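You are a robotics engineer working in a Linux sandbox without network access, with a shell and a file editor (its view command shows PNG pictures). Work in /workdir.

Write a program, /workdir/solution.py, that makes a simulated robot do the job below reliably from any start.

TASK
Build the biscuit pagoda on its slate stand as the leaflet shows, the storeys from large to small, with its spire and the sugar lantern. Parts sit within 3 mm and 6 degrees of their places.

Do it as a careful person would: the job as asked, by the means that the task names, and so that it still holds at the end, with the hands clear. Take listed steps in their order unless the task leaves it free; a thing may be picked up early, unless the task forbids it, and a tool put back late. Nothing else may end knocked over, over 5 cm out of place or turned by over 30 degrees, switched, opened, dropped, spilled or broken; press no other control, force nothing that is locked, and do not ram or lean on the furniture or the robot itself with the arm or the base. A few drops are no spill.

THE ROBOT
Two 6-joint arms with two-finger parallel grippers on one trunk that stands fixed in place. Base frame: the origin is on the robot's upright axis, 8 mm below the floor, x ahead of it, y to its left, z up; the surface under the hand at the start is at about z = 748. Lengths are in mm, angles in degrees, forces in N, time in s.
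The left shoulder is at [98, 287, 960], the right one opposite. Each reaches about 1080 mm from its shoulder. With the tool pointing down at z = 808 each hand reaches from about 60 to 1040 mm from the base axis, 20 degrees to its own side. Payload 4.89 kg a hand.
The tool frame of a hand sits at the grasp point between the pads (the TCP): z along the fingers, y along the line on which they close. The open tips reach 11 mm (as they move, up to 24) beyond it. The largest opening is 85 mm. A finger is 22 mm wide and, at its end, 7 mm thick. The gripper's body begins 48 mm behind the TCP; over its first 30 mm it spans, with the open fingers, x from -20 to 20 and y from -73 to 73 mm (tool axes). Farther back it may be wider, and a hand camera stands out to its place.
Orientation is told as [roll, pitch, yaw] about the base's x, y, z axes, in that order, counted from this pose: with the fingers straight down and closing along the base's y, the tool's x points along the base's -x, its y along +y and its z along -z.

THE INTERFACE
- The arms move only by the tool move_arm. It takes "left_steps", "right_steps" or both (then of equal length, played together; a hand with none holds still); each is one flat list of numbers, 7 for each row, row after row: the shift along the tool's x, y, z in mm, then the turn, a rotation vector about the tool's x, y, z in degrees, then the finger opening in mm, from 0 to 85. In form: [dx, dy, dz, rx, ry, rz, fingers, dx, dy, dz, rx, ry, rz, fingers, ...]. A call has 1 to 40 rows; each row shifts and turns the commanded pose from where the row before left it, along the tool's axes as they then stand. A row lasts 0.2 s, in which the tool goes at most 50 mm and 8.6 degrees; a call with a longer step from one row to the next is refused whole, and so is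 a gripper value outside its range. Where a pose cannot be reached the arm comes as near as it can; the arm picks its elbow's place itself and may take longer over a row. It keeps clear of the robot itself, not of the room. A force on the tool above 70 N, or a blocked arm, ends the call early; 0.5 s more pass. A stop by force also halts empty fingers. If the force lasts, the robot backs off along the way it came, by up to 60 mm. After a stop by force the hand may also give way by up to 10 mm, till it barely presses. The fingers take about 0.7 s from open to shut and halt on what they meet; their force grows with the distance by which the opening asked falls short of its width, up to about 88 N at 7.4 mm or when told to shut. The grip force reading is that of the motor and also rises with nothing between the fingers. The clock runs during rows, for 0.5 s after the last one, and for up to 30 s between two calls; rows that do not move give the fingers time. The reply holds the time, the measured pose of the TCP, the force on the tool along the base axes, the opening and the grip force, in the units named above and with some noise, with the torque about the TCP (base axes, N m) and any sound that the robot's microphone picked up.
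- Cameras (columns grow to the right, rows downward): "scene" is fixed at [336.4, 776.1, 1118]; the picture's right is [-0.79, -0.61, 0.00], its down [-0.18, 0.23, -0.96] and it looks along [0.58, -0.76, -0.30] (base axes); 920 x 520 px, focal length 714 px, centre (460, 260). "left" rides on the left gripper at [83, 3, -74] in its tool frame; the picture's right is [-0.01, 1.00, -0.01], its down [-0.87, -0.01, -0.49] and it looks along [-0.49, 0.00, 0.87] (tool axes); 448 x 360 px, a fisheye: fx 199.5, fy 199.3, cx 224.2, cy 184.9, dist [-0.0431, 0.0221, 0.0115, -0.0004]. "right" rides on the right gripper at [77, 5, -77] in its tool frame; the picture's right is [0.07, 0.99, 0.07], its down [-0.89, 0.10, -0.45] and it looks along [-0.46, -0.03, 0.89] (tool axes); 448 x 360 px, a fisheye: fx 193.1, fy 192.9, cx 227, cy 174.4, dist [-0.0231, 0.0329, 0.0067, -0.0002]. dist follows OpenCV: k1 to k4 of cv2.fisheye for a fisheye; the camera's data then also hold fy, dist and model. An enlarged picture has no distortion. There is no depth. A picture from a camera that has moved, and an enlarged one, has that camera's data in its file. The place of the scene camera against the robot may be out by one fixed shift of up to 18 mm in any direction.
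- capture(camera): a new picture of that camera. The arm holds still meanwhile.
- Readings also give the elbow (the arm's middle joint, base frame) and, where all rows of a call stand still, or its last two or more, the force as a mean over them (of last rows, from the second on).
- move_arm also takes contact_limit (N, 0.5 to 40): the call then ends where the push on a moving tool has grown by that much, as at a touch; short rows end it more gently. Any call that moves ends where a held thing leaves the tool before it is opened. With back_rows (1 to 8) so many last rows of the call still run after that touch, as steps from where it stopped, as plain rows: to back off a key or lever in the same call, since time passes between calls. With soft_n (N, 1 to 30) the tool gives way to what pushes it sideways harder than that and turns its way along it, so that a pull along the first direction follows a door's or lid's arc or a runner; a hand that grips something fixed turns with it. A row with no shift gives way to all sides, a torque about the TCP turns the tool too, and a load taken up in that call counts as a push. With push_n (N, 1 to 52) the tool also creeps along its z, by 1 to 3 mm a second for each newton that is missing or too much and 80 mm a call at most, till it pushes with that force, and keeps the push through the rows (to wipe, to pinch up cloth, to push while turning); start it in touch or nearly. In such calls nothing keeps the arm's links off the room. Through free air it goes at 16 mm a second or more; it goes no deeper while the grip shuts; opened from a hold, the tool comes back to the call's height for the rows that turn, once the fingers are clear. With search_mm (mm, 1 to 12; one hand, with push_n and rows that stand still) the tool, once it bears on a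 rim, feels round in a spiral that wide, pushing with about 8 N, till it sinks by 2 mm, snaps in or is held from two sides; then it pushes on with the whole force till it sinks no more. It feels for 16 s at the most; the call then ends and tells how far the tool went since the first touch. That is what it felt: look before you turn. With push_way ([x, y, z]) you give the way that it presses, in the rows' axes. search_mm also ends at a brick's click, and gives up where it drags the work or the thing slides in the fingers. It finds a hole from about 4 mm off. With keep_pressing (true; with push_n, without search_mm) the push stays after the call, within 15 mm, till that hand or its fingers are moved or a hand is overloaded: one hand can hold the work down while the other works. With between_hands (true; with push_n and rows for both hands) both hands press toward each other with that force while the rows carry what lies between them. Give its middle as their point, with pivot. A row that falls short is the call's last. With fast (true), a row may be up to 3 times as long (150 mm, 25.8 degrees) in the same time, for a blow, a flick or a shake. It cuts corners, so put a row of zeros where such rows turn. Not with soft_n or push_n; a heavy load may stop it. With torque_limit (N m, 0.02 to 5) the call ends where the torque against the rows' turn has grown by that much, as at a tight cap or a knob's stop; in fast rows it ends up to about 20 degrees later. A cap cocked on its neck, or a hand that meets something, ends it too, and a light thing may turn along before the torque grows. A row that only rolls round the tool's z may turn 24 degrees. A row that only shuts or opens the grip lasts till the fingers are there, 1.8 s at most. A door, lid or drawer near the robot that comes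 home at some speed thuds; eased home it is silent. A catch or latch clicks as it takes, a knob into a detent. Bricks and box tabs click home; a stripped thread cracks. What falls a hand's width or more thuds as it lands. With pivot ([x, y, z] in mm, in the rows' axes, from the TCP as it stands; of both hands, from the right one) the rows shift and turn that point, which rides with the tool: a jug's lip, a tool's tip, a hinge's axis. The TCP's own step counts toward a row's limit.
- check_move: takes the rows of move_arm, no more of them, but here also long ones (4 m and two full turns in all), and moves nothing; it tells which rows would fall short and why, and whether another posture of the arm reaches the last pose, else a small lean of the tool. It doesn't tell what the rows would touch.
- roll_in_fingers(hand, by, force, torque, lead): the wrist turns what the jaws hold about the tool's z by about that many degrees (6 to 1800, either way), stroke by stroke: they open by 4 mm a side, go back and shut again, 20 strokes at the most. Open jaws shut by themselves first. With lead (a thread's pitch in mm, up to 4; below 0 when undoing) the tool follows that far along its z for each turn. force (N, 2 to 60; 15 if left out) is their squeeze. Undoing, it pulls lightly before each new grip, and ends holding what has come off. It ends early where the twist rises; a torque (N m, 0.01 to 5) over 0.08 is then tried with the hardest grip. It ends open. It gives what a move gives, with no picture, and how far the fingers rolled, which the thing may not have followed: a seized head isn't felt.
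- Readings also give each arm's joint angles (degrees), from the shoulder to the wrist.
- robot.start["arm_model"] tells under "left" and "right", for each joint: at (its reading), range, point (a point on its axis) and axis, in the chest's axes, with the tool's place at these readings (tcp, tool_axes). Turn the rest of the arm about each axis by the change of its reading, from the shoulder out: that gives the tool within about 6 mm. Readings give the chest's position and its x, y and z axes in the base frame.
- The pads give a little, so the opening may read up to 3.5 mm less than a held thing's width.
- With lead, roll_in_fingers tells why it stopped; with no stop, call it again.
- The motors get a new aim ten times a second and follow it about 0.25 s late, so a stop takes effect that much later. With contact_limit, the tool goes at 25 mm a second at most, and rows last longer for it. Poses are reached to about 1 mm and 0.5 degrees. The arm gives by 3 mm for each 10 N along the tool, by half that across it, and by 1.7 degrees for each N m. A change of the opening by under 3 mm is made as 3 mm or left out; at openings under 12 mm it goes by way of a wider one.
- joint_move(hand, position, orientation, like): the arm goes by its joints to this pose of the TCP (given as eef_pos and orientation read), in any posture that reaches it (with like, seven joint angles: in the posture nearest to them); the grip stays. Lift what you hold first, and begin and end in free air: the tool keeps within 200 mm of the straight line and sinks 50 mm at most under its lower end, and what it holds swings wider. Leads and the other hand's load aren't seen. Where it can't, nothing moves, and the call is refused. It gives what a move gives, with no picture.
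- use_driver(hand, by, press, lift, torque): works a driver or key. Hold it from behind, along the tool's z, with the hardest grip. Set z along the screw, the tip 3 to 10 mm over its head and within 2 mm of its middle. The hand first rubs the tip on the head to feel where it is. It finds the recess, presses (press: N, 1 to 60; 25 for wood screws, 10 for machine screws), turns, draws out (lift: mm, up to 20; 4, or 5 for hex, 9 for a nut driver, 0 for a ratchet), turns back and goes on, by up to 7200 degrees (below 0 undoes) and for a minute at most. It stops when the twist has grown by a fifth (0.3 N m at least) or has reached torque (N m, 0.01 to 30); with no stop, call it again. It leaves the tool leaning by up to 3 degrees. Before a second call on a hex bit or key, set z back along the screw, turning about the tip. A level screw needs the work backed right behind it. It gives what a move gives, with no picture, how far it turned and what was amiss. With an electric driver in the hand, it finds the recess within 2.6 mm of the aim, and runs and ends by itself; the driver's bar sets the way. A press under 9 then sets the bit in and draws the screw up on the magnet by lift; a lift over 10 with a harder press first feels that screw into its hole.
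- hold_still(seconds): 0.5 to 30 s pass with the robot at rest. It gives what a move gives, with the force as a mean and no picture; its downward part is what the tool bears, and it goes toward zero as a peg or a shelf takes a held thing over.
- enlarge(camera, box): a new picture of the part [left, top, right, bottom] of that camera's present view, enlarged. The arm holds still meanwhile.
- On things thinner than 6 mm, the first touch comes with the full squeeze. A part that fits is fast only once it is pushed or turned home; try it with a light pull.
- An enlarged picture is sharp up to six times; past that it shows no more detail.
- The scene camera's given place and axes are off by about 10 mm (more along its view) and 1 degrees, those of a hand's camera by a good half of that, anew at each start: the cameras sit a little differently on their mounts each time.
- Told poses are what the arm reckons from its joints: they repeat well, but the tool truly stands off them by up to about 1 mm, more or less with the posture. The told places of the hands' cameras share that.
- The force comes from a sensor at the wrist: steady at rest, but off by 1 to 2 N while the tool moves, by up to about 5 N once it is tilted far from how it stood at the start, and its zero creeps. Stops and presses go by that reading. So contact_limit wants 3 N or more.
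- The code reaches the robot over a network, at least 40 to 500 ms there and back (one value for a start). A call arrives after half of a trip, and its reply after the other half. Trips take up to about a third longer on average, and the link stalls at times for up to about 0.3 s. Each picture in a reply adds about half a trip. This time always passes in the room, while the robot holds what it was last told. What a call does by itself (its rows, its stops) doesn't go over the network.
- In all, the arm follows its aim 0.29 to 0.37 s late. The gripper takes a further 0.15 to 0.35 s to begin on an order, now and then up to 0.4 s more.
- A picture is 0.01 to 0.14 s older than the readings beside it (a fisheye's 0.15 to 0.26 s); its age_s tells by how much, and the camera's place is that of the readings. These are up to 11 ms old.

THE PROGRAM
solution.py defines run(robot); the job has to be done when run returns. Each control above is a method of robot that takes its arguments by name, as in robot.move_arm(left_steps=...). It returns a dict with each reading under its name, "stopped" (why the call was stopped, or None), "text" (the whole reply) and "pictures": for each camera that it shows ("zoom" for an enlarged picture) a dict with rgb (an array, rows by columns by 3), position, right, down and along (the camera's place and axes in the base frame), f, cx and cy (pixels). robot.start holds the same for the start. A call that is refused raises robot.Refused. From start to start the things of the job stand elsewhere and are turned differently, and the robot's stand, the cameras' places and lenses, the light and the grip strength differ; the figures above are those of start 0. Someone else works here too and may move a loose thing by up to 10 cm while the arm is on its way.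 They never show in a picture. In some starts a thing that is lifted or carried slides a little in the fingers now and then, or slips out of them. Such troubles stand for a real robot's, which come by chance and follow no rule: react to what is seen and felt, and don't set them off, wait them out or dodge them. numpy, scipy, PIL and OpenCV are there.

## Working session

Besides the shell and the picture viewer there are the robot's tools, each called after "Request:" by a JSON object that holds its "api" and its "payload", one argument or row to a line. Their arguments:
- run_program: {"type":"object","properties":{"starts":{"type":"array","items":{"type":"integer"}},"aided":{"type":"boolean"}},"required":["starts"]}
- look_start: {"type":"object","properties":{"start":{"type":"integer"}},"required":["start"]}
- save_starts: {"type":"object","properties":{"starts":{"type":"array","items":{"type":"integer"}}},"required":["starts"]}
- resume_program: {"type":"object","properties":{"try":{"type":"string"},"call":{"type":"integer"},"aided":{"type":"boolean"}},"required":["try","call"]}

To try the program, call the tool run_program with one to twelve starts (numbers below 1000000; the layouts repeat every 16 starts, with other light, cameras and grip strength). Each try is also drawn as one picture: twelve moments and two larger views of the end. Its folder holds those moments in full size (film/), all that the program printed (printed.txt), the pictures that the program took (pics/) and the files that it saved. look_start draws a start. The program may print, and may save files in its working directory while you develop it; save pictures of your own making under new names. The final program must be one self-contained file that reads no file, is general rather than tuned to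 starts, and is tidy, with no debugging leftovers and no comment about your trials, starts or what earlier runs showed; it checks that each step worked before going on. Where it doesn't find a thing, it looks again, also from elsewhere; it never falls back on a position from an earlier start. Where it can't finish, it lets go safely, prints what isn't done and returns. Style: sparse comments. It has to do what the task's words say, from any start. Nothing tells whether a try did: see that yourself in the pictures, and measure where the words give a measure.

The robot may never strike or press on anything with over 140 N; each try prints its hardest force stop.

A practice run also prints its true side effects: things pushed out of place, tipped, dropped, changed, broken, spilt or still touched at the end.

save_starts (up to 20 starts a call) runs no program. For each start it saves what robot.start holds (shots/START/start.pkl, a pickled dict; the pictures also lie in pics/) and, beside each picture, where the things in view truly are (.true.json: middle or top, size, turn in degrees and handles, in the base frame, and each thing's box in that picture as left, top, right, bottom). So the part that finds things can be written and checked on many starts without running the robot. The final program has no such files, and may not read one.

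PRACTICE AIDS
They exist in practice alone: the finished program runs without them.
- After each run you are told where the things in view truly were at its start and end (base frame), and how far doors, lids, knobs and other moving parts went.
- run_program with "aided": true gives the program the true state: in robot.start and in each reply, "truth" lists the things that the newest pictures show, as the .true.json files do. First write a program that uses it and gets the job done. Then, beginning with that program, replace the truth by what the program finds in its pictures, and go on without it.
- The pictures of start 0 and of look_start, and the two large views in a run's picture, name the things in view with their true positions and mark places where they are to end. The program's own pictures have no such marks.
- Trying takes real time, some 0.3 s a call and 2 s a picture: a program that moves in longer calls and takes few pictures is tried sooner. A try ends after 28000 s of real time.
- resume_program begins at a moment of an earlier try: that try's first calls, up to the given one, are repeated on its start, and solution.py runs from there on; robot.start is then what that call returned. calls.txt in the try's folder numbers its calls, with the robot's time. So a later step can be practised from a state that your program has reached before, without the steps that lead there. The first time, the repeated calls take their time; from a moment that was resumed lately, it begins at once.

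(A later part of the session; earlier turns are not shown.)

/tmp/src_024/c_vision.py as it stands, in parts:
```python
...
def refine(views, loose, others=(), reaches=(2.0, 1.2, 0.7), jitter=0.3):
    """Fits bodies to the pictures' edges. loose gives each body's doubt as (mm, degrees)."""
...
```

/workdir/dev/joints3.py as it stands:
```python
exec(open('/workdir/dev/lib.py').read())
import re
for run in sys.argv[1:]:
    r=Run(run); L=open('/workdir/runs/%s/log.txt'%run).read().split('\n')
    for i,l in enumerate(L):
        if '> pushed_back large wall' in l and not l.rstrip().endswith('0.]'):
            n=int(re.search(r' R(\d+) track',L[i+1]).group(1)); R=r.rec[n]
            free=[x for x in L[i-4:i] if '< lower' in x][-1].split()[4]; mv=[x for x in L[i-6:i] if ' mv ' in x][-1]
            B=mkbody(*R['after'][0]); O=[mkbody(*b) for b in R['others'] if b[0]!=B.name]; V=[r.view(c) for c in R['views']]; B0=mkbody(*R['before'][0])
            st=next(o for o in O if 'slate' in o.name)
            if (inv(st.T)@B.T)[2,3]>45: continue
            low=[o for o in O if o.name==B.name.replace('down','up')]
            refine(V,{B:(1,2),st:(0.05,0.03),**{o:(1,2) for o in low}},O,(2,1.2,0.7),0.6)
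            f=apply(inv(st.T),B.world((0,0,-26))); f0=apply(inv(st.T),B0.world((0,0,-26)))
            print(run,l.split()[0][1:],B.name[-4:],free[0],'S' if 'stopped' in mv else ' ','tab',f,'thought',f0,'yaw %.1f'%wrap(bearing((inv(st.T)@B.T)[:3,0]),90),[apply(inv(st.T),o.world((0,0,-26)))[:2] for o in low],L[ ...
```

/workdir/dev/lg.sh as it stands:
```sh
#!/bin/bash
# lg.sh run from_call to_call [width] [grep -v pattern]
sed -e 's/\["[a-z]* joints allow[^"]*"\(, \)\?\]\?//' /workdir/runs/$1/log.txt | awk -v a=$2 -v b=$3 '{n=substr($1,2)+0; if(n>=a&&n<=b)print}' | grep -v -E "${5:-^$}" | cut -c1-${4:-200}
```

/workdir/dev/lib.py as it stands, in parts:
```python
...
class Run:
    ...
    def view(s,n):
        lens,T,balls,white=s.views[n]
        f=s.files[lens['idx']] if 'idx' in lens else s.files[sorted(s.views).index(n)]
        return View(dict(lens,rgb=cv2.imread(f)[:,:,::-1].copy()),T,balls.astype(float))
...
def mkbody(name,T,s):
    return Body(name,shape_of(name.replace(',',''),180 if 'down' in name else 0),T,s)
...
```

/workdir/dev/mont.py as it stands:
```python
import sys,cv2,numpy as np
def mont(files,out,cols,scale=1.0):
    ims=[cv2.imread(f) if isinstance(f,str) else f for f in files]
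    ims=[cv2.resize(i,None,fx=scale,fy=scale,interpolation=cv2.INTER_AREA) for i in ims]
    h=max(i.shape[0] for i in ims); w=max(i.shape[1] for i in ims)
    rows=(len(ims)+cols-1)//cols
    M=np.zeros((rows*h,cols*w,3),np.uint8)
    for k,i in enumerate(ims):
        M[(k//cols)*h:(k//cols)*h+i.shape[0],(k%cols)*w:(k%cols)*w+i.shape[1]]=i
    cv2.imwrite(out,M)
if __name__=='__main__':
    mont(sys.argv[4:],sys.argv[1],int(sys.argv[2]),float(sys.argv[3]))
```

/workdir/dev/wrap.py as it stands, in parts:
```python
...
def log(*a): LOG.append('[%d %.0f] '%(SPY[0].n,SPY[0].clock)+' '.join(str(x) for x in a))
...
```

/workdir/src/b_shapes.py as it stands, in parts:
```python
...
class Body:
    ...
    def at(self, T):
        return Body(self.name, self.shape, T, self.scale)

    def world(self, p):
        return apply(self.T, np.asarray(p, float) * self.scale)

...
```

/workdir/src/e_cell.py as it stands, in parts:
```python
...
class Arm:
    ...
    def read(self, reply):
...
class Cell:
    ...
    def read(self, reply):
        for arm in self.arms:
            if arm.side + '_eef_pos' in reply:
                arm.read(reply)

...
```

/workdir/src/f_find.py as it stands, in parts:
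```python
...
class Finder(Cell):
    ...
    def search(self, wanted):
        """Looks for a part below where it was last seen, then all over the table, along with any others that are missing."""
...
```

```bash
cd /workdir && python dev/summ.py 024_start17 024_start20 024_start22 024_start3 024_start32 024_start34 024_start39 024_start46 024_start72 | sed 's/ F[0-9,]* / /g' ; python dev/joints3.py 024_start20 024_start39 024_start22 024_start3 024_start46 024_start72 2>&1 | cut -c1-170
```

```text
024_start17 L:lwu@205 m3 p1(-0.3) T 0.3/0.1 | L:lwd@268 m3 p3(-0.0) T 0.4/0.1 | R:lr@358 m3 p1(-0.1) T 0.4/0.1 | L:mwu@411 m3 p1(-0.1) T 0.7/0.1 | L:mwd@469 m3 p3(-0.2) T 0.4/0.3 | R:mr@541 m3 p1(0.1) T 0.3/0.2 | L:swu@602 m3 p1(-0.1) T 0.5/0.1 | L:swd@668 m3 p3(-0.1) T 0.5/0.2 | L:sr@743 m3 p1(-0.2) T 0.5/0.2 | L:sl@796 m3 p1(-0.1) T 0.7/0.6 | R:s@865 m0 p0(0.0)   | R:s@891 m1 p0(0.0)  26.6/1.6
024_start20 L:lwu@217 m3 p1(0.3) T 0.4/0.3 | L:lwd@274 m7 p14(0.5) FFT 0.2/0.5 | R:lr@509 m3 p1(-0.4) T 0.3/0.2 | L:mwu@566 m3 p1(0.0) T 0.6/0.2 | L:mwd@618 m3 p3(0.3) T 0.3/0.1 | R:mr@701 m3 p1(-0.3) T 0.5/0.2 | L:swu@760 m3 p1(0.0) T 0.6/0.2 | L:swd@819 m3 p3(-0.4) T 0.5/0.2 | L:sr@902 m3 p1(-0.6) T 0.4/0.3 | L:sl@960 m0 p0(0.0)   | L:sl@979 m0 p0(0.0)   | L:sl@998 m3 p1(-0.3) T 0.8/0.5 | R:s@1064 m0 p0(0.0)   | R:s@1152 m3 p1(-0.6) T 0.9/0.2
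024_start22 L:lwu@205 m3 p1(-0.1) T 0.4/0.3 | L:lwd@266 m3 p3(0.3) T 0.4/0.3 | R:lr@351 m3 p1(-0.5) T 0.4/0.4 | L:mwu@407 m3 p1(0.1) T 0.4/0.7 | L:mwd@468 m3 p3(0.5) T 0.4/0.6 | R:mr@551 m3 p1(-0.2) T 0.6/0.3 | L:swu@609 m3 p1(-0.1) T 0.6/0.2 | L:swd@670 m3 p3(0.1) T 0.2/0.3 | L:sr@754 m3 p1(-0.1) T 0.3/0.4 | R:sl@812 m3 p1(-0.3) T 0.8/0.9 | L:s@874 m3 p1(0.5) T 0.4/0.6
024_start3 L:lwu@205 m3 p1(-0.4) T 0.6/0.3 | L:lwd@268 m3 p3(-0.4) T 0.4/0.1 | L:lr@353 m3 p1(-0.5) T 0.3/0.5 | L:mwu@413 m3 p1(-0.7) T 0.4/0.3 | L:mwd@471 m3 p3(-0.1) T 0.5/0.2 | R:mr@555 m3 p1(0.1) T 0.5/0.4 | L:swu@613 m3 p1(-0.2) T 0.5/0.5 | L:swd@670 m3 p3(-0.2) T 0.4/0.1 | L:sr@750 m3 p1(0.4) T 0.6/0.4 | R:sl@808 m3 p1(-0.1) T 0.7/0.5 | L:s@865 m3 p1(0.5) T 0.6/0.3
024_start32 L:lwu@205 m3 p1(-0.5) T 0.3/0.3 | L:lwd@266 m3 p3(0.0) T 0.5/0.3 | L:lr@349 m3 p1(-0.2) T 0.4/0.3 | L:mwu@409 m3 p1(-0.6) T 0.5/0.3 | L:mwd@472 m3 p3(-0.1) T 0.5/0.2 | R:mr@549 m0 p0(0.0)   | R:mr@627 m3 p1(0.3) T 0.4/0.3 | L:swu@683 m3 p1(-0.6) T 0.5/0.2 | L:swd@738 m3 p3(0.0) T 0.4/0.3 | L:sr@827 m3 p1(0.1) T 0.1/0.3 | R:sl@885 m3 p1(0.1) T 0.4/0.4 | L:s@944 m3 p1(-0.0) T 0.6/0.2
024_start34 L:lwu@253 m3 p3(0.2) T 0.5/0.3 | L:lwd@339 m3 p3(0.0) T 0.3/0.4 | R:lr@419 m3 p1(-0.1) T 0.4/0.4 | L:mwu@474 m3 p1(0.0) T 0.7/0.2 | L:mwd@534 m3 p3(-0.2) T 0.3/0.7 | R:mr@611 m3 p1(0.1) T 0.3/0.3 | L:swu@663 m3 p1(-0.1) T 0.6/0.4 | L:swd@723 m4 p3(-0.1) T 0.8/0.9 | L:sr@823 m3 p1(0.4) T 0.5/0.1 | R:sl@884 m3 p1(0.3) T 0.5/0.2 | R:s@940 m3 p1(0.2) T 0.5/0.1
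024_start39 L:lwu@205 m3 p1(-0.2) T 0.3/0.3 | L:lwd@262 m5 p7(-0.0) FT 0.4/0.2 | R:lr@408 m3 p1(-0.2) T 0.4/0.2 | L:mwu@460 m3 p1(0.2) T 0.6/0.2 | L:mwd@526 m3 p3(0.3) T 0.2/0.3 | R:mr@608 m3 p1(-0.0) T 0.4/0.4 | L:swu@667 m3 p1(-0.2) T 0.5/0.5 | L:swd@729 m3 p3(0.5) T 0.3/0.2 | L:sr@808 m3 p1(-0.0) T 0.4/0.3 | L:sl@871 m0 p0(0.0)   | L:sl@894 m0 p0(0.0)   | L:sl@961 m0 p0(0.0)   | L:sl@988 m0 p0(0.0)   | R:sl@1010 m3 p1(-0.6) T 0.4/0.3 | R:s@1071 m3 p1(0.1) T 0.7/0.2
024_start46 L:lwu@205 m3 p1(0.3) T 0.3/0.4 | L:lwd@262 m3 p4(0.2) T 0.3/0.5 | R:lr@355 m0 p0(0.0)   | R:lr@379 m0 p0(0.0)   | R:lr@443 m3 p1(-0.1) T 0.3/0.4 | L:mwu@498 m3 p1(0.0) T 0.4/0.6 | L:mwd@557 m3 p3(-0.2) T 0.2/0.5 | R:mr@650 m3 p1(0.2) T 0.4/0.4 | L:swu@714 m3 p1(-0.5) T 0.5/0.5 | L:swd@774 m3 p3(0.1) T 0.3/0.4 | R:sr@861 m3 p1(-0.2) T 0.5/0.5 | R:sl@912 m3 p1(-0.3) T 0.2/0.4 | L:s@982 m3 p1(-0.6) T 0.3/0.7
024_start72 L:lwu@205 m3 p1(-0.4) T 0.3/0.2 | L:lwd@267 m3 p3(0.0) T 0.2/0.3 | R:lr@347 m3 p1(-0.1) T 0.5/0.2 | L:mwu@398 m3 p1(-0.4) T 0.5/0.1 | L:mwd@450 m3 p3(-0.4) T 0.4/0.3 | R:mr@534 m3 p1(0.2) T 0.3/0.5 | L:swu@597 m3 p1(-0.0) T 0.4/0.4 | L:swd@660 m3 p3(-0.2) T 0.3/0.2 | R:sl@745 m0 p0(0.0)   | R:sr@765 m3 p1(-0.1) T 0.3/0.3 | R:sl@819 m3 p1(0.0) T 0.9/0.6 | L:s@879 m3 p1(0.2) T 0.7/0.3
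024_start20 259 t up T   tab [-0.04 -0.17 -2.64] thought [ 0.06 -0.22 -2.96] yaw 0.1 [] 0.26
024_start20 331 down F   tab [-0.48 -0.73 -1.55] thought [-0.25 -0.06 -1.62] yaw -0.2 [array([-0.37, -0.37])] 0.52
024_start20 346 down F   tab [-0.2  -0.96 -1.42] thought [ 0.08 -0.51 -1.42] yaw -0.2 [array([ 0.33, -0.61])] 0.16
024_start20 357 down F   tab [-0.56 -0.91 -1.33] thought [-0.26 -0.65 -1.2 ] yaw -0.3 [array([-0.48, -0.59])] 0.32
024_start20 367 down F   tab [-0.05  0.3  -1.47] thought [-0.06  0.69 -1.39] yaw -0.2 [array([-0.15,  0.11])] 0.17
024_start20 376 down T   tab [-0.54 -0.96 -1.37] thought [-0.36 -0.58 -1.26] yaw -0.2 [array([-0.22, -0.62])] 0.13
024_start20 426 down F S tab [-0.49 -0.82 -1.65] thought [-0.15  0.04 -1.3 ] yaw -0.2 [array([-0.51, -0.59])] -0.11
024_start20 435 down T   tab [ 0.16 -0.83 -1.65] thought [ 0.46 -0.03 -1.37] yaw -0.2 [array([-0.1 , -0.59])] -0.15
024_start20 494 down T   tab [-0.23  0.29 -2.44] thought [ 0.08  0.35 -2.71] yaw -0.6 [array([-0.49, -0.41])] 0.52
024_start39 247 t up T   tab [-0.14  0.27 -2.83] thought [-0.18  0.2  -3.  ] yaw 0.1 [] -0.19
024_start39 336 down T   tab [-0.5  -0.5  -1.11] thought [-0.51 -0.53 -1.16] yaw -0.3 [array([-0.49, -0.55])] -0.11
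024_start39 384 down F S tab [-0.16 -0.46 -1.1 ] thought [-0.19 -0.48 -1.14] yaw -0.3 [array([-0.44, -0.6 ])] -0.03
024_start39 393 down T   tab [ 0.23 -0.32 -3.27] thought [ 0.47 -0.29 -3.14] yaw -0.4 [array([-0.03, -0.57])] -0.44
024_start22 251 t up T   tab [ 0.39 -0.18 -1.54] thought [ 0.35  0.05 -1.57] yaw -0.0 [] -0.11
024_start22 336 down T   tab [ 0.1   0.52 -1.57] thought [ 0.06  0.22 -1.81] yaw -0.4 [array([0.5 , 0.02])] -0.10
024_start3 253 t up T   tab [-0.67  0.55 -1.8 ] thought [-0.19  0.32 -1.9 ] yaw -0.0 [] -0.44
024_start3 338 down T   tab [-0.27  0.17 -2.79] thought [-0.31 -0.28 -2.51] yaw 0.1 [array([-0.15,  0.5 ])] -0.36
024_start46 247 t up T   tab [ 0.71  0.06 -2.15] thought [ 0.18 -0.27 -2.28] yaw -0.3 [] 0.29
024_start46 327 down F   tab [ 0.48  0.76 -1.03] thought [ 0.57  0.37 -0.88] yaw -0.1 [array([0.09, 0.71])] 0.01
024_start46 340 down T   tab [ 0.15  0.27 -2.96] thought [ 0.51 -0.3  -2.91] yaw 0.1 [array([0.49, 0.65])] 0.00
024_start72 252 t up T   tab [-0.2   0.16 -1.84] thought [-0.21  0.61 -1.68] yaw 0.1 [] -0.36
024_start72 332 down T   tab [-0.06 -0.24 -1.42] thought [-0.29  0.08 -1.1 ] yaw 0.1 [array([-0.06, -0.2 ])] -0.22
```

```bash
cd /workdir && dev/lg.sh 024_start20 322 385 170 | grep -v -E "track|zoom|enlarge|check_hold|weigh" | sed -E 's/ +/ /g' | cut -c1-150 | head -90
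```

```text
[322 655] mv l 3 [857.5, 63.2, 839.2] [-0.4, 0.1, 8.6] F [-1.5, 0.7, 1.1] w 5.9 6.8 8.3 
[322 655] > lower left 835.01 0.60 0.60
[323 657] mv l 7 4 [857.7, 63.1, 834.8] [-0.4, 0.1, 8.6] F [-1.2, 0.4, 0.7] w 5.9 6.8 7.7 
[324 658] < lower True cpu 0.0
[324 658] > pushed_back large wall, slot down [-0. -0. -0.]
[326 658] < pushed_back -0.48 cpu 0.2
[326 658] > lower left 819.27 1.50 0.60
[327 662] mv l 11 4 [857.3, 63.2, 819.2] [-0.4, 0.1, 8.6] F [-1.2, 0.5, 0.7] w 5.9 6.8 8.3 
[328 663] < lower True cpu 0.0
[329 665] mv l 3 [857.3, 63.2, 819.2] [-0.4, 0.1, 8.6] F [-1.5, 0.4, 0.7] w 5.9 6.8 8.0 
[329 665] > lower left 814.57 0.60 0.60
[330 667] mv l 8 4 [857.3, 63.3, 815.7] [-0.4, 0.0, 8.6] F [-1.9, 1.0, 3.0] w 5.9 6.8 8.0 
[331 668] < lower False cpu 0.0
[331 668] > pushed_back large wall, slot down [ -0. -0. -26.]
[333 668] < pushed_back 0.52 cpu 0.2
[334 671] mv l 5 [857.0, 63.3, 818.3] [-0.4, 0.1, 8.6] F [-1.0, 0.7, 0.1] w 5.9 6.8 8.2 
[334 671] > lower left 819.27 1.50 0.60
[335 672] mv l 1 4 [857.0, 63.4, 819.3] [-0.4, 0.1, 8.6] F [-1.3, 0.4, -0.1] w 5.9 6.8 8.5 
[336 673] < lower True cpu 0.0
[337 675] mv l 3 [857.7, 64.0, 819.1] [-0.4, 0.1, 8.6] F [-1.7, 0.3, 0.1] w 5.9 6.8 7.6 
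[338 676] mv l 3 [857.8, 64.0, 819.1] [-0.4, 0.1, 8.6] F [-1.6, 0.6, 0.1] w 5.9 6.8 8.1 
[339 678] mv l 3 [856.6, 64.1, 818.9] [-0.4, 0.1, 8.6] F [-1.2, 0.4, 0.2] w 5.9 6.8 8.8 
[340 679] mv l 3 [856.6, 64.1, 819.0] [-0.4, 0.1, 8.6] F [-1.2, 0.6, 0.0] w 5.9 6.8 7.4 
[341 681] mv l 3 [857.6, 63.9, 819.0] [-0.4, 0.1, 8.6] F [-1.1, 0.6, 0.1] w 5.9 6.8 8.0 
[342 682] mv l 3 [857.6, 63.9, 819.1] [-0.4, 0.1, 8.6] F [-1.2, 0.4, 0.0] w 5.9 6.8 8.1 
[343 684] mv l 3 [857.0, 64.8, 819.1] [-0.4, 0.1, 8.6] F [-0.8, 0.4, 0.1] w 5.9 6.8 8.4 
[344 685] mv l 3 [857.3, 63.9, 818.8] [-0.4, 0.1, 8.6] F [-1.0, 0.3, 0.3] w 5.9 6.8 8.4 
[344 685] > lower left 814.57 0.60 0.60
[345 688] mv l 8 4 [857.6, 63.7, 815.8] [-0.4, 0.0, 8.6] F [-1.6, 0.3, 3.2] w 5.9 6.8 8.6 
[346 689] < lower False cpu 0.0
[346 689] > pushed_back large wall, slot down [ -0. -0. -26.]
[348 689] < pushed_back 0.16 cpu 0.2
[349 691] mv l 5 [856.4, 64.7, 818.8] [-0.1, -0.3, 8.6] F [-0.7, 0.7, -0.1] w 5.9 6.8 8.3 
[349 691] > lower left 819.27 1.50 0.60
[350 692] mv l 1 4 [856.4, 64.7, 818.8] [-0.1, -0.3, 8.6] F [-0.7, 0.6, 0.0] w 5.9 6.8 8.2 
[351 694] < lower True cpu 0.0
[352 695] mv l 3 [857.5, 62.4, 818.8] [-0.1, -0.3, 8.6] F [-1.0, 1.4, 0.5] w 5.9 6.8 8.1 
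[353 697] mv l 3 [857.5, 62.4, 818.8] [-0.1, -0.3, 8.6] F [-1.0, 1.1, 0.5] w 5.9 6.8 8.0 
[354 698] mv l 3 [856.1, 62.3, 818.7] [-0.1, -0.3, 8.6] F [-0.8, 1.2, 0.2] w 5.9 6.8 8.3 
[355 700] mv l 3 [857.4, 62.4, 819.3] [-0.1, -0.3, 8.6] F [-0.8, 1.1, 0.6] w 5.9 6.8 8.3 
[355 700] > lower left 814.57 0.60 0.60
[356 702] mv l 8 4 [857.5, 63.0, 815.9] [0.0, -0.3, 8.6] F [-1.8, 1.8, 4.1] w 5.9 6.8 8.3 
[357 703] < lower False cpu 0.0
[357 703] > pushed_back large wall, slot down [ -0. -0. -26.]
[359 703] < pushed_back 0.32 cpu 0.2
[360 706] mv l 5 [856.9, 61.7, 817.4] [-0.7, -0.1, 8.7] F [-1.0, 1.3, 0.3] w 5.9 6.8 8.0 
[360 706] > lower left 819.27 1.50 0.60
[361 707] mv l 2 4 [857.0, 61.8, 819.3] [-0.8, -0.1, 8.6] F [-0.8, 0.5, 0.5] w 5.9 6.8 9.1 
[362 708] < lower True cpu 0.0
[363 710] mv l 3 [856.8, 63.1, 819.4] [-0.8, -0.1, 8.6] F [-0.8, 0.6, 0.8] w 5.9 6.8 7.9 
[364 711] mv l 3 [856.3, 63.9, 819.3] [-0.8, -0.1, 8.6] F [-0.7, 0.0, 0.3] w 5.9 6.8 8.5 
[365 713] mv l 3 [856.3, 63.9, 819.3] [-0.8, -0.1, 8.6] F [-0.9, 0.3, 0.3] w 5.9 6.8 8.4 
[365 713] > lower left 814.57 0.60 0.60
[366 715] mv l 8 4 [856.2, 63.7, 815.9] [-0.8, -0.1, 8.6] F [-0.5, 0.5, 2.8] w 5.9 6.8 7.9 
[367 716] < lower False cpu 0.0
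[367 716] > pushed_back large wall, slot down [ -0. -0. -26.]
[369 716] < pushed_back 0.17 cpu 0.2
[370 719] mv l 5 [856.8, 63.2, 818.1] [-0.4, 0.2, 8.6] F [-1.0, 0.5, 0.6] w 5.9 6.8 7.8 
[370 719] > lower left 819.27 1.50 0.60
[371 720] mv l 1 4 [856.8, 63.5, 819.1] [-0.4, 0.2, 8.6] F [-0.6, 0.7, 0.3] w 5.9 6.8 8.5 
[372 721] < lower True cpu 0.0
[373 723] mv l 3 [856.8, 63.5, 819.1] [-0.4, 0.2, 8.6] F [-0.6, 0.6, 0.5] w 5.9 6.8 7.9 
[374 724] mv l 3 [857.9, 63.2, 819.1] [-0.1, 0.0, 8.7] F [-2.0, 0.9, -0.4] w 5.9 6.8 8.2 
[374 724] > lower left 814.57 0.60 0.60
[375 727] mv l 8 4 [857.6, 63.0, 815.9] [-0.1, -0.2, 8.6] F [-1.7, 0.9, 1.6] w 5.9 6.8 8.3 
[376 728] < lower True cpu 0.0
[376 728] > pushed_back large wall, slot down [ -0. -0. -26.]
[378 728] < pushed_back 0.13 cpu 0.2
[378 728] > lower left 812.11 0.60 0.60
[379 730] mv l 7 4 [857.4, 63.1, 815.7] [-0.1, -0.1, 8.6] F [-1.1, 0.6, 0.3] w 5.9 6.8 7.8 stopped in row 4 (left hand): the force on the tool changed
[380 731] < lower False cpu 0.0
[380 731] < insert False cpu 1.5
[381 736] mv l 21 8 [858.3, 63.2, 876.4] [-0.1, -0.1, 8.6] F [-1.4, 1.2, -0.1] w 5.9 6.8 8.0 
[381 736] > align left large wall, slot down
[382 738] > look right [875.53 65.76 813.57] 81.38 (large wall, slot down, slate stand, large wall, slot up) 1 24 230
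[383 744] mv r 25 [877.1, -88.4, 947.6] [0.0, -51.0, 90.8] F [-0.3, 0.2, 0.7] w 85.0 85.2 0.0 
[385 745] < look (v385) cpu 0.3
```

```bash
cd /workdir && sed -n '/^def refine/,/^def sweep/p' src/c_vision.py; cat dev/wrap.py | head -120
```

```text
def refine(views, loose, others=(), reaches=(2.0, 1.2, 0.7), jitter=0.3):
    """Fits bodies to the pictures' edges. loose gives each body's doubt as (mm, degrees)."""
    bodies = list(loose)
    prior = [b.at(b.T) for b in bodies]
    scene = bodies + [b for b in others if b.name not in {x.name for x in bodies}]
    size = 6 * len(bodies) + 3 * len(views)
    stiff = 1 / np.concatenate([np.repeat(loose[b], 3) for b in bodies] + [np.full(3 * len(views), jitter)]) ** 2
    for view in views:
        view.shift = np.zeros(3)
    for reach in reaches:
        slopes, offsets, strengths, noise = [], [], [], []
        for (k, view), (i, body) in itertools.product(enumerate(views), enumerate(bodies)):
            trace = Trace(view, body, scene)
            if len(trace):
                g = trace.match(reach).slope
                J = np.zeros((len(g), size))
                J[:, 6 * i:6 * i + 6] = np.c_[g, np.radians(np.cross(trace.points - body.middle, g))]
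                J[:, 6 * len(bodies) + 3 * k:][:, :3] = -g
                slopes.append(J)
                offsets.append(trace.offsets)
                strengths.append(trace.strength)
                noise.append(np.full(len(g), np.hypot(0.12, 0.3 / trace.zoom)))
        if not slopes:
            return
        J, offsets, strengths, noise = (np.concatenate(x) for x in (slopes, offsets, strengths, noise))
        moved = np.concatenate([np.r_[b.middle - p.middle, rotvec(b.T @ inv(p.T))] for b, p in zip(bodies, prior)]
                               + [v.shift for v in views])
        trust = np.sqrt(strengths / np.maximum(strengths[:, :1], 3))
        step, rows = np.zeros(size), np.arange(len(J))
        for width in np.geomspace(reach / 2, reach / 8, 7):
            miss = offsets - (J @ step)[:, None]
            weight = trust / (1 + (miss / np.maximum(width, 1.5 * noise)[:, None]) ** 2) ** 2
            pick = weight.argmax(1)
            w = weight[rows, pick] / (2.5 * noise) ** 2
            step = np.linalg.solve(J.T @ (J * w[:, None]) + np.diag(stiff), J.T @ (w * offsets[rows, pick]) - stiff * moved)
        for i, body in enumerate(bodies):
            body.T = nudged(body, step[6 * i:6 * i + 6])
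        for view, d in zip(views, step[6 * len(bodies):].reshape(-1, 3)):
            view.shift = view.shift + d


def agreement(views, body, others=()):
    """Share of the body's edges that the pictures bear out, lowered where its colour is missing."""
    hits = np.concatenate([[]] + [t.match(1.0).hits() for t in traces(views, body, others)])
    if len(hits) < 12:
        return 0.0
    if not body.shape.colour:
        return float(hits.mean())
    tint = [sample(view.layer(body.shape.colour), coloured_pixels(view, body, others, 250)) for view in views]
    return float(hits.mean() / body.shape.clarity * ramp(np.concatenate([[0.7]] + tint).mean(), 0.05, 0.6))


def snap(views, body, doubt, others=(), frame=np.eye(3), tries=700):
    """Random search for the nearby pose whose edges fit best. doubt: six spreads along and about the frame's axes."""
    rng = np.random.default_rng(0)
    seen = traces(views, body, others)
    if not seen:
        return
    doubt = np.array(doubt, float)
    steps = np.vstack([np.zeros(6), rng.normal(size=(2 * tries, 6)) * doubt])
    spread = max(doubt[:3].max(), np.radians(doubt[3:].max()) * body.radius * 0.6, 1.0)
    for blur in np.geomspace(0.6 * spread, 0.4, 6):
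        turns = Rotation.from_rotvec(steps[:, 3:] @ frame.T, degrees=True).as_matrix()
        best = steps[np.argsort(-sum(t.closeness(turns, steps[:, :3] @ frame.T, blur) for t in seen))[:20]]
        steps = np.vstack([best, best[rng.integers(20, size=tries)] + rng.normal(size=(tries, 6)) * doubt * 0.6 * blur / spread])
    body.T = nudged(body, np.r_[frame @ best[0, :3], frame @ best[0, 3:]])


def sweep(views, body, turns, places, others):
# ---- dev wrapper
import pickle as _pk, time as _time, traceback as _tb
import warnings; warnings.filterwarnings('ignore','Gimbal')
np.set_printoptions(precision=2,suppress=True,linewidth=200)
LIMIT=1900
class Spy:
    def __init__(s,r,n=0): s.r=r; s.n=n; s.start=r.start; s.Refused=r.Refused; s.clock=0; s.idx=0; s.truth=r.start.get('truth')
    def __getattr__(s,name):
        if name.startswith('__'): raise AttributeError(name)
        f=getattr(s.r,name)
        def g(**kw):
            s.n+=1
            if s.n>LIMIT: raise KeyError('dev call limit')
            try: rep=f(**kw)
            except s.r.Refused as e:
                log('REFUSED',name,e); raise
            s.clock=rep.get('clock',s.clock)
            if rep.get('truth'): s.truth=rep['truth']
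            for p in rep.get('pictures',{}).values(): p['call']=s.n; p['truth']=rep.get('truth'); p['idx']=s.idx; s.idx+=1
            if name=='move_arm':
                h='left' if 'left_steps' in kw else 'right'
                extra=[l for l in rep['text'].split('\n') if not l.startswith(('clock','left_','right_','chest','left joints','right joints'))]
                log(' mv',h[0],len(kw[h+'_steps'])//7,kw.get('contact_limit',''),rep[h+'_eef_pos'],rep[h+'_orientation'],'F',rep[h+'_ft_force'],'w',round(kw[h+'_steps'][-1],1),rep[h+'_width'],rep[h+'_finger_force'],rep['stopped'] or '',extra or '')
            return rep
        return g
SPY=[None]; REC=[]; VIEWS={}; DEPTH=[0]; LOG=[]
def log(*a): LOG.append('[%d %.0f] '%(SPY[0].n,SPY[0].clock)+' '.join(str(x) for x in a))
def brief(T): return 'None' if T is None else '%s %s'%(T[:3,3].round(2),Rotation.from_matrix(T[:3,:3]).as_euler('xyz',degrees=True).round(2))
def _bs(bs): return [(b.name,b.T.copy(),b.scale) for b in bs]
_vi=View.__init__
def _vinit(s,*a,**k):
    _vi(s,*a,**k); VIEWS[s.lens.get('call')]=(s.lens,s.T,s.balls.astype(np.float32),None)
View.__init__=_vinit
def _wrap_track(f):
    def g(views,body,doubt,others=(),*a,**k):
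        before=_bs([body]); DEPTH[0]+=1
        try: q=f(views,body,doubt,others,*a,**k)
        finally: DEPTH[0]-=1
        if not DEPTH[0]:
            REC.append(dict(kind='track',views=[v.lens['call'] for v in views],before=before,after=_bs([body]),others=_bs(others),doubt=doubt))
            log('R%d track'%(len(REC)-1),body.name,REC[-1]['views'],'q %.2f'%q,brief(body.T),'moved %.2f %.2f'%gap(before[0][1],body.T))
        return q
    return g
def _wrap_refine(f):
    def g(views,loose,others=(),*a,**k):
        before=_bs(loose); f(views,loose,others,*a,**k)
        if not DEPTH[0] and len(views)>1:
            REC.append(dict(kind='refine',views=[v.lens['call'] for v in views],before=before,after=_bs(loose),others=_bs(others),loose=list(loose.values()),shifts=[v.shift for v in views],kw=k))
            log('R%d refine'%(len(REC)-1),REC[-1]['views'],'; '.join('%s %.2f %.2f'%(b.name,*gap(x[1],b.T)) for b,x in zip(loose,before)),'shifts',*[v.shift for v in views])
    return g
track=_wrap_track(track); refine=_wrap_refine(refine)
def _trace(cls,name,quiet=False):
    f=getattr(cls,name)
    def show(x):
        if isinstance(x,Body): return x.name
        if isinstance(x,Arm): return x.side
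        if isinstance(x,np.ndarray) and x.shape==(4,4): return brief(x)
        if isinstance(x,View): return 'v%s'%x.lens.get('call')
        if isinstance(x,(list,tuple)): return '('+', '.join(show(y) for y in x[:8])+')'
        if isinstance(x,float): return '%.2f'%x
        return str(x)[:80].replace('\n','')
    def g(s,*a,**k):
        log('>',name,*[show(x) for x in a]); t=_time.process_time(); DEPTH[0]+=quiet
        try: r=f(s,*a,**k)
        except Setback as e:
            log('!! SETBACK in',name,e); raise
        finally: DEPTH[0]-=quiet
        log('<',name,show(r),'cpu %.1f'%(_time.process_time()-t)); return r
    setattr(cls,name,g)
_sm=solve_mount
def solve_mount(*a):
    r=_sm(*a); log('mount',brief(r[0]),'stand',brief(r[1]),'s %.4f err %.2f'%r[2:]); return r
def dump():
    _pk.dump(dict(rec=REC,views=VIEWS),open('rec.pkl','wb')); open('log.txt','w').write('\n'.join(LOG)+'\n')
```

```bash
cd /workdir && cat dev/run_full.py; cat dev/drops.py; cat dev/mock.py; sed -n '/^def track/,$p' src/c_vision.py
```

```text
for n in ('find_stand','calibrate','search','examine'): _trace(Finder,n)
for n in ('choose','choose_handover','confirm','seize','herd','pick','hand_over','let_go','put_down'): _trace(Handler,n)
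for n in ('watch_stand','review','align','lower','pushed_back','insert','place','lay_down','set_aside','fetch'): _trace(Builder,n)
_trace(Cell,'look')
Grip.__repr__=lambda g:'Grip(%s w%.1f c%.2f)'%(brief(g.T),g.width,g.cost)
_rk=ranked
def ranked(views,trials,others):
    DEPTH[0]+=1; r=_rk(views,trials,others); DEPTH[0]-=1
    log('  ranked',[v.lens['call'] for v in views],'; '.join('%s %.2f'%(b.name,q) for q,b in r),brief(r[0][1].T)); return r
_ms=Builder.measure
def _measure(s,arm,part,views,doubt):
    r=_ms(s,arm,part,views,doubt)
    log('= measure',part.name,r,[v.lens['call'] for v in views],'q',*['%.2f'%agreement(views,b,s.known()) for b in [part]+s.supports(part)[-2:]],'rel',brief(inv(s.nearest_twin(part,s.seat(part),part.T))@part.T),'hold',brief(inv(arm.T)@part.T))
    return r
Builder.measure=_measure
def _state(s):
    return dict(bodies=[(b.name,b.T,b.scale) for b in s.bodies],board=s.board,back=s.back,bumps=[(b.T,np.packbits(b.shape.table<0),b.shape.table.shape) for b in s.bumps],
      arms=[dict(mount=a.mount,bias=a.bias,opening=a.opening,stiffness=a.stiffness,held=a.held and a.held.name,hold=a.hold,grip=a.grip and dict(a.grip.__dict__)) for a in s.arms],placed=[p.name for p in s.placed],vacant=list(s.vacant),last=[b.last for b in s.bodies])
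STATES={}
_adv=Builder.advance
def _advance(s):
    STATES[SPY[0].n]=_pk.loads(_pk.dumps(_state(s))); log('STATE'); return _adv(s)
Builder.advance=_advance
_run=run
def run(robot):
    SPY[0]=Spy(robot)
    try: _run(SPY[0])
    finally:
        dump(); _pk.dump(dict(states=STATES,start=robot.start),open('states.pkl','wb'))
        print('calls',SPY[0].n,'clock',SPY[0].clock,'cpu %.0f'%_time.process_time())
# practice harness: lets go of parts on purpose at random moments of their carry, to exercise the recovery
_play=Cell.play; DROP=dict(left=None,part=None)
def _dplay(s,arm,way,**o):
    if arm.held is None or arm.held is not DROP['part'] or DROP['left'] is None: return _play(s,arm,way,**o)
    w=np.cumsum([0.3*(sum(gap(a,b))>0.1)+min(1,gap(a,b)[0]/15) for a,b in zip([arm.T]+way,way)])
    if w[-1]<DROP['left']: DROP['left']-=w[-1]; return _play(s,arm,way,**o)
    k=min(int(np.searchsorted(w,DROP['left'])),35); DROP['left']=None
    way=(way+[way[-1]]*4)[:k+4]
    rows=[[*D[:3,3],*rotvec(D),arm.opening if i<k else min(85,arm.grip.width+9)] for i,D in enumerate(inv(a)@b for a,b in zip([arm.T]+way,way))]
    DROP['at']=arm.held.at(way[k+1]@arm.hold).middle-s.stand.T[:3,3]; log('INJECT drop',arm.held.name,DROP['at'])
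    s.read(s.robot.move_arm(**{arm.side+'_steps':[float(x) for r in rows for x in r]}))
    s.wait(0.5); _play(s,arm,[arm.T]*3)
    return 'the held thing left the tool'
Cell.play=_dplay
_sv=Finder.survey
def _survey(s,arm,attempt):
    if attempt==2: raise Setback('two surveys found nothing',weight=9)
    return _sv(s,arm,attempt)
Finder.survey=_survey
def ex(b,n):
    rng=np.random.default_rng(n+SEED)
    quota={p.name:(int(rng.random()<PW) if isinstance(p.shape,Wall) else int(rng.random()<PR) if isinstance(p.shape,Roof) else NO if p is b.spire else 1) for p in b.parts}
    pk=b.pick; pending=[None]; bad=[]
    def report(how):
        if pending[0]:
            p,c=pending[0]; T=inv(pose(b.stand.T[:3,3]))@p.T if p.T is not None else None
            print(' %s @%d %s -> %s %s +%d %s'%(p.name,c,DROP['at'].round().astype(int),'?' if T is None else '%s t%d'%(p.at(T).middle.round().astype(int),angle(T[:3,2],Z)),how,SPY[0].n-c,'; '.join(bad))); pending[0]=None
        bad.clear()
    setbacks=0
    for _ in range(150):
        if len(b.placed)==11: break
        held=[a.held for a in b.arms if a.held]; cnt=len(b.placed)
        if held and max(a.pinch for a in b.arms)>0.7:
            if pending[0] and pending[0][0] is held[0]: setbacks=0; report('ok')
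            if quota[held[0].name] and DROP['left'] is None:
                quota[held[0].name]-=1; DROP.update(part=held[0],left=rng.uniform(1,30),at=None)
        armed=DROP['left'] is not None
        try: b.advance()
        except (Setback,b.robot.Refused) as e:
            if not any(x in str(e) for x in('left the tool','not in the fingers')) or setbacks>1: bad.append(str(e).replace('the ','')[:34])
            b.wait(1.0); setbacks+=getattr(e,'weight',1)+3*('to be found' in str(e))
        if armed and DROP['left'] is None: pending[0]=(DROP['part'],SPY[0].n)
        if len(b.placed)>cnt: pending[0] and pending[0][0] in b.placed and report('placed'); setbacks=0; DROP['left']=None
        if setbacks>7: report('GAVE UP'); break
    print('placed',len(b.placed),bad)
SEED,PW,PR,NO=1,0.15,0.6,5
LIMIT=2600
exec(open('/workdir/dev/lib.py').read())
import json
class Mock:
    class Refused(Exception): pass
    def __init__(s,start):
        s.start=start; s.state={k:v for k,v in start.items() if k.startswith(('left_','right_'))}; s.calls=0; s.rows=0; s.pics=0
    def T(s,h): return pose(s.state[h+'_eef_pos'],Rotation.from_euler('xyz',s.state[h+'_orientation'],degrees=True).as_matrix()@DOWN)
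    def move_arm(s,left_steps=None,right_steps=None,**k):
        s.calls+=1
        for h,st in (('left',left_steps),('right',right_steps)):
            if st is None: continue
            T=s.T(h)
            for r in np.reshape(st,(-1,7)):
                assert norm(r[:3])<=50 and norm(r[3:6])<=8.6,r
                T=T@pose(r[:3],rot(r[3:6])); s.rows+=1
            s.state[h+'_eef_pos']=T[:3,3]; s.state[h+'_orientation']=Rotation.from_matrix(T[:3,:3]@DOWN).as_euler('xyz',degrees=True); s.state[h+'_width']=r[6]+0.7; s.state[h+'_finger_force']=12 if r[6] else 70
        return dict(s.state,stopped=None)
    def hold_still(s,seconds): s.calls+=1; return dict(s.state,stopped=None)
    def capture(s,camera): s.pics+=1; return dict(pictures={camera:s.start['pictures'][camera]})
    def enlarge(s,camera,box): s.pics+=1; return dict(pictures={'zoom':s.start['pictures'][camera]})
track=lambda *a,**k:0.9; agreement=lambda *a,**k:0.9; refine=lambda *a,**k:None
Cell.view_of=lambda self,arm,p: View(p,arm.T@arm.camera,np.zeros((1,4)))
def setup(n):
    start=pickle.load(open('/workdir/shots/%d/start.pkl'%n,'rb')); seen={}
    for f in glob.glob('/workdir/shots/%d/pics/*.true.json'%n):
        for t in json.load(open(f))['things']: seen[t['name'],t['tilt']>170]=t
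    s=seen['slate pagoda stand',False]['size'][0]/210
    m=Mock(start); b=Builder(m)
    for t in true_bodies(seen.values(),s):
        w=t.name.split()
        p=b.stand if 'slate' in w else b.spire if 'spire' in w else b.lantern if 'lantern' in w else next(p for p in b.parts if p.name.startswith(w[0]) and ('roof' in p.name if 'roof' in w else p.name.endswith('down' if 'dn' in w else 'up')))
        p.T,p.scale=t.T,s
        if isinstance(p.shape,Ornament) and p.T[2,2]<0.9:
            flip=(p.T[0,2]>0) if p.T[2,2]<0.3 else p.T[1,2]<0
            if flip: p.T=pose(p.middle,rot(Z*180))@shifted(p.T,-p.middle)
    b.board=b.stand.world((0,0,-24))[2]; pass
    b.back=max([b.back]+[x.middle[0]+60 for x in b.known() if not isinstance(x.shape,Ornament)])
    return m,b
if __name__=='__main__':
  for n in sys.argv[1:]:
    m,b=setup(int(n.split('start')[-1])%16); out=[]; b.calibrate=lambda:[b.gauge_fingers(a) for a in b.arms]
    if '_' in n:
        by={x.name:x for x in b.bodies}
        for nm,T,s in pickle.load(open('/workdir/runs/%s/state.pkl'%n,'rb'))['bodies']: by[nm].T,by[nm].scale=T,s
        b.board=b.stand.world((0,0,-24))[2]
        for p in b.parts[:8]:
            if isinstance(p.shape,Roof): b.vacant.append(p.T[:3,3])
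            p.T=b.seat(p); b.placed.append(p)
    if any(p.T is None for p in b.parts): print(n,'no truth for',[p.name for p in b.parts if p.T is None]); continue
    ch=b.choose
    def choose(part,*a,**k):
        t=time.time(); p=ch(part,*a,**k); nm=''.join(w[0] for w in part.name.split() if w!='slot')
        out.append('%s:%s'%(nm,'NONE' if not p else '%s%d/%d%s'%(p[0].side[0].upper(),angle((p[2]@p[1].T)[:3,2],-Z),angle((p[3]@p[1].T)[:3,2],-Z),'*%d'%round(angle(p[2][:3,2],part.T[:3,2])) if angle(p[2][:3,2],part.T[:3,2])>1 else ''))+('(%ds)'%(time.time()-t) if time.time()-t>5 else ''))
        return p
    b.choose=choose
    ho=b.hand_over
    b.hand_over=lambda *a:(out.append('HANDOVER'),ho(*a))
    adv=b.advance; fails=[0]
    def advance():
        if fails[0]>2: raise KeyError
        try: return adv()
        except Setback: fails[0]+=1; raise
    b.advance=advance
    t=time.time()
    with contextlib.suppress(KeyError): b.build()
    pass; b.withdraw()
    print(n,len(b.placed),' '.join(out),'calls',m.calls,'rows',m.rows,'pics',m.pics,'%.0fs'%(time.time()-t),flush=True)
def track(views, body, doubt, others=(), frame=np.eye(3)):
    """Fits one body from its present pose and from a wider search, and keeps the better fit."""
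    results = []
    for search in (False, True):
        trial = body.at(body.T)
        if search:
            snap(views, trial, doubt, others, frame)
        refine(views, {trial: (max(doubt[:3]), max(doubt[3:]))}, others)
        results.append((agreement(views, trial, others) - 0.01 * search, trial.T))
        for view in views:
            view.shift = np.zeros(3)
    quality, body.T = max(results, key=lambda r: r[0])
    return quality
```

```bash
cd /workdir && cat > dev/stray.py <<'E'
exec(open('/workdir/dev/lib.py').read())
import re
names=[a+b for a in('large','middle','small') for b in(' wall, slot up',' wall, slot down',' roof')]
Z_=[]
for run in sys.argv[1:]:
    r=Run(run); L=open('/workdir/runs/%s/log.txt'%run).read().split('\n'); out={}
    for i,l in enumerate(L):
        if '> pushed_back' in l:
            n=int(re.search(r' R(\d+) track',L[i+1]).group(1)); R=r.rec[n]
            B=mkbody(*R['after'][0]); O=[mkbody(*b) for b in R['others'] if b[0]!=B.name]; V=[r.view(c) for c in R['views']]; B0=mkbody(*R['before'][0])
            by={o.name:o for o in O}; allb=['slate stand']+names
            k=names.index(B.name) if B.name in names else 9
            S=[by[x].at(by[x].T) for x in (['slate stand'] if 'lantern' in B.name else allb[k-k%3:k+1])]
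            p=Z*B.shape.low[2]; d0=B.world(p)-B0.world(p)
            refine(V,{B:(1,2),S[0]:(0.05,0.03),**{o:(0.5,1) for o in S[1:]}},O,jitter=0.6)
            d=(B.world(p)-B0.world(p))@by['slate stand'].T[:3,:3]; Z_.append((d0[2],d[2]))
            out.setdefault(''.join(w[0] for w in B.name.split() if w!='slot'),[]).append('%.1f,%.1f,%.1f'%tuple(d))
    print(run[9:],' | '.join(k+' '+' '.join(v[:5]) for k,v in out.items()).replace('0.','.'))
print(np.mean(Z_,0),np.std(Z_,0),np.max(Z_,0))
E
python dev/stray.py 024_start20 024_start39 024_start22 024_start34 024_start46 024_start72
```

```text
20 lwu -.1,.0,.3 | lwd -.2,-.7,-.2 -.3,-.8,-.7 -.2,-.7,.1 -.3,-.4,.0 -.3,-.2,-.1 | lr -.0,-.5,-.4 | mwu .1,.0,.1 | mwd -.7,-.0,-.0 -.6,.1,.0 -.7,.3,.2 | mr .2,.1,-.5 | swu .2,-.4,.2 | swd .2,-.2,-.1 -.0,-.4,.0 -.1,-.0,.1 | sr -.3,-.2,-.2 | sl -.1,.1,-.4 | s -.1,-.1,-.1
39 lwu .0,.1,.2 | lwd -.3,-.1,.0 .0,-.4,-.0 .0,.1,.1 .2,-.2,-.2 .1,-.0,-.2 | lr -.9,-.5,.0 | mwu .0,-.1,.2 | mwd .1,-.4,-.2 .1,-.1,-.0 .0,-.3,-.1 | mr -.2,-.4,-.4 | swu .1,.2,-.0 | swd -.2,.2,.2 -.2,.5,.4 -.3,.5,.6 | sr .2,.0,-.1 | sl -.5,-.9,-.5 | s -.4,-.3,.3
22 lwu .0,-.2,.0 | lwd .3,-.2,.4 .0,-.2,.3 -.0,.2,.1 | lr -.1,-.2,-.2 | mwu -.0,.0,.2 | mwd .1,-.2,.2 .1,.0,.5 .4,.1,.2 | mr -.1,-.5,-.1 | swu .2,.3,-.3 | swd .1,.4,-.3 .1,-.4,-.1 .2,.1,.1 | sr .3,.1,-.2 | sl -.0,.8,-.1 | s -.2,.1,.4
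34 lwu .0,-.1,.2 -.0,.0,.3 .1,-.2,.3 | lwd .4,-.1,-.0 .0,-.1,-.3 .3,-.2,-.0 | lr -.1,-.1,.1 | mwu -.1,-.1,-.1 | mwd .1,.1,-.2 .2,-.1,-.1 .1,-.1,-.0 | mr -.1,.1,-.0 | swu -.4,.4,-.1 | swd .8,.7,-.2 .6,.9,-.6 .6,.7,-.2 | sr -.6,-.1,.1 | sl -.2,.3,.4 | s -.3,-.1,.4
46 lwu .5,.3,.1 | lwd -.0,.1,.1 -.2,.4,-.4 -.1,.3,-.1 -.4,.5,-.0 | lr -.2,-.5,.2 | mwu -.1,.2,.1 | mwd .1,.3,-.4 .1,.4,-.4 .1,.3,-.2 | mr .2,-.0,.1 | swu -.0,.3,-.4 | swd -.1,.6,-.3 -.2,.3,.2 .1,-.0,.0 | sr .0,-.0,-.0 | sl -.3,-.0,-.2 | s .3,-.3,-.1
72 lwu .0,-.5,-.2 | lwd -.2,-.2,.1 .1,-.2,-.1 .2,-.3,-.3 | lr -.3,.4,.1 | mwu .0,-.2,-.3 | mwd .3,.2,-.6 .4,-.2,-.2 .4,-.2,-.2 | mr -.1,.2,.1 | swu .1,.3,.1 | swd .3,.1,-.2 .0,.2,-.2 .2,.1,-.0 | sr -.0,-.0,-.3 | sl .0,.1,.1 | s -.1,-.3,.3
[-0.07 -0.06] [0.29 0.25] [0.52 0.58]
```

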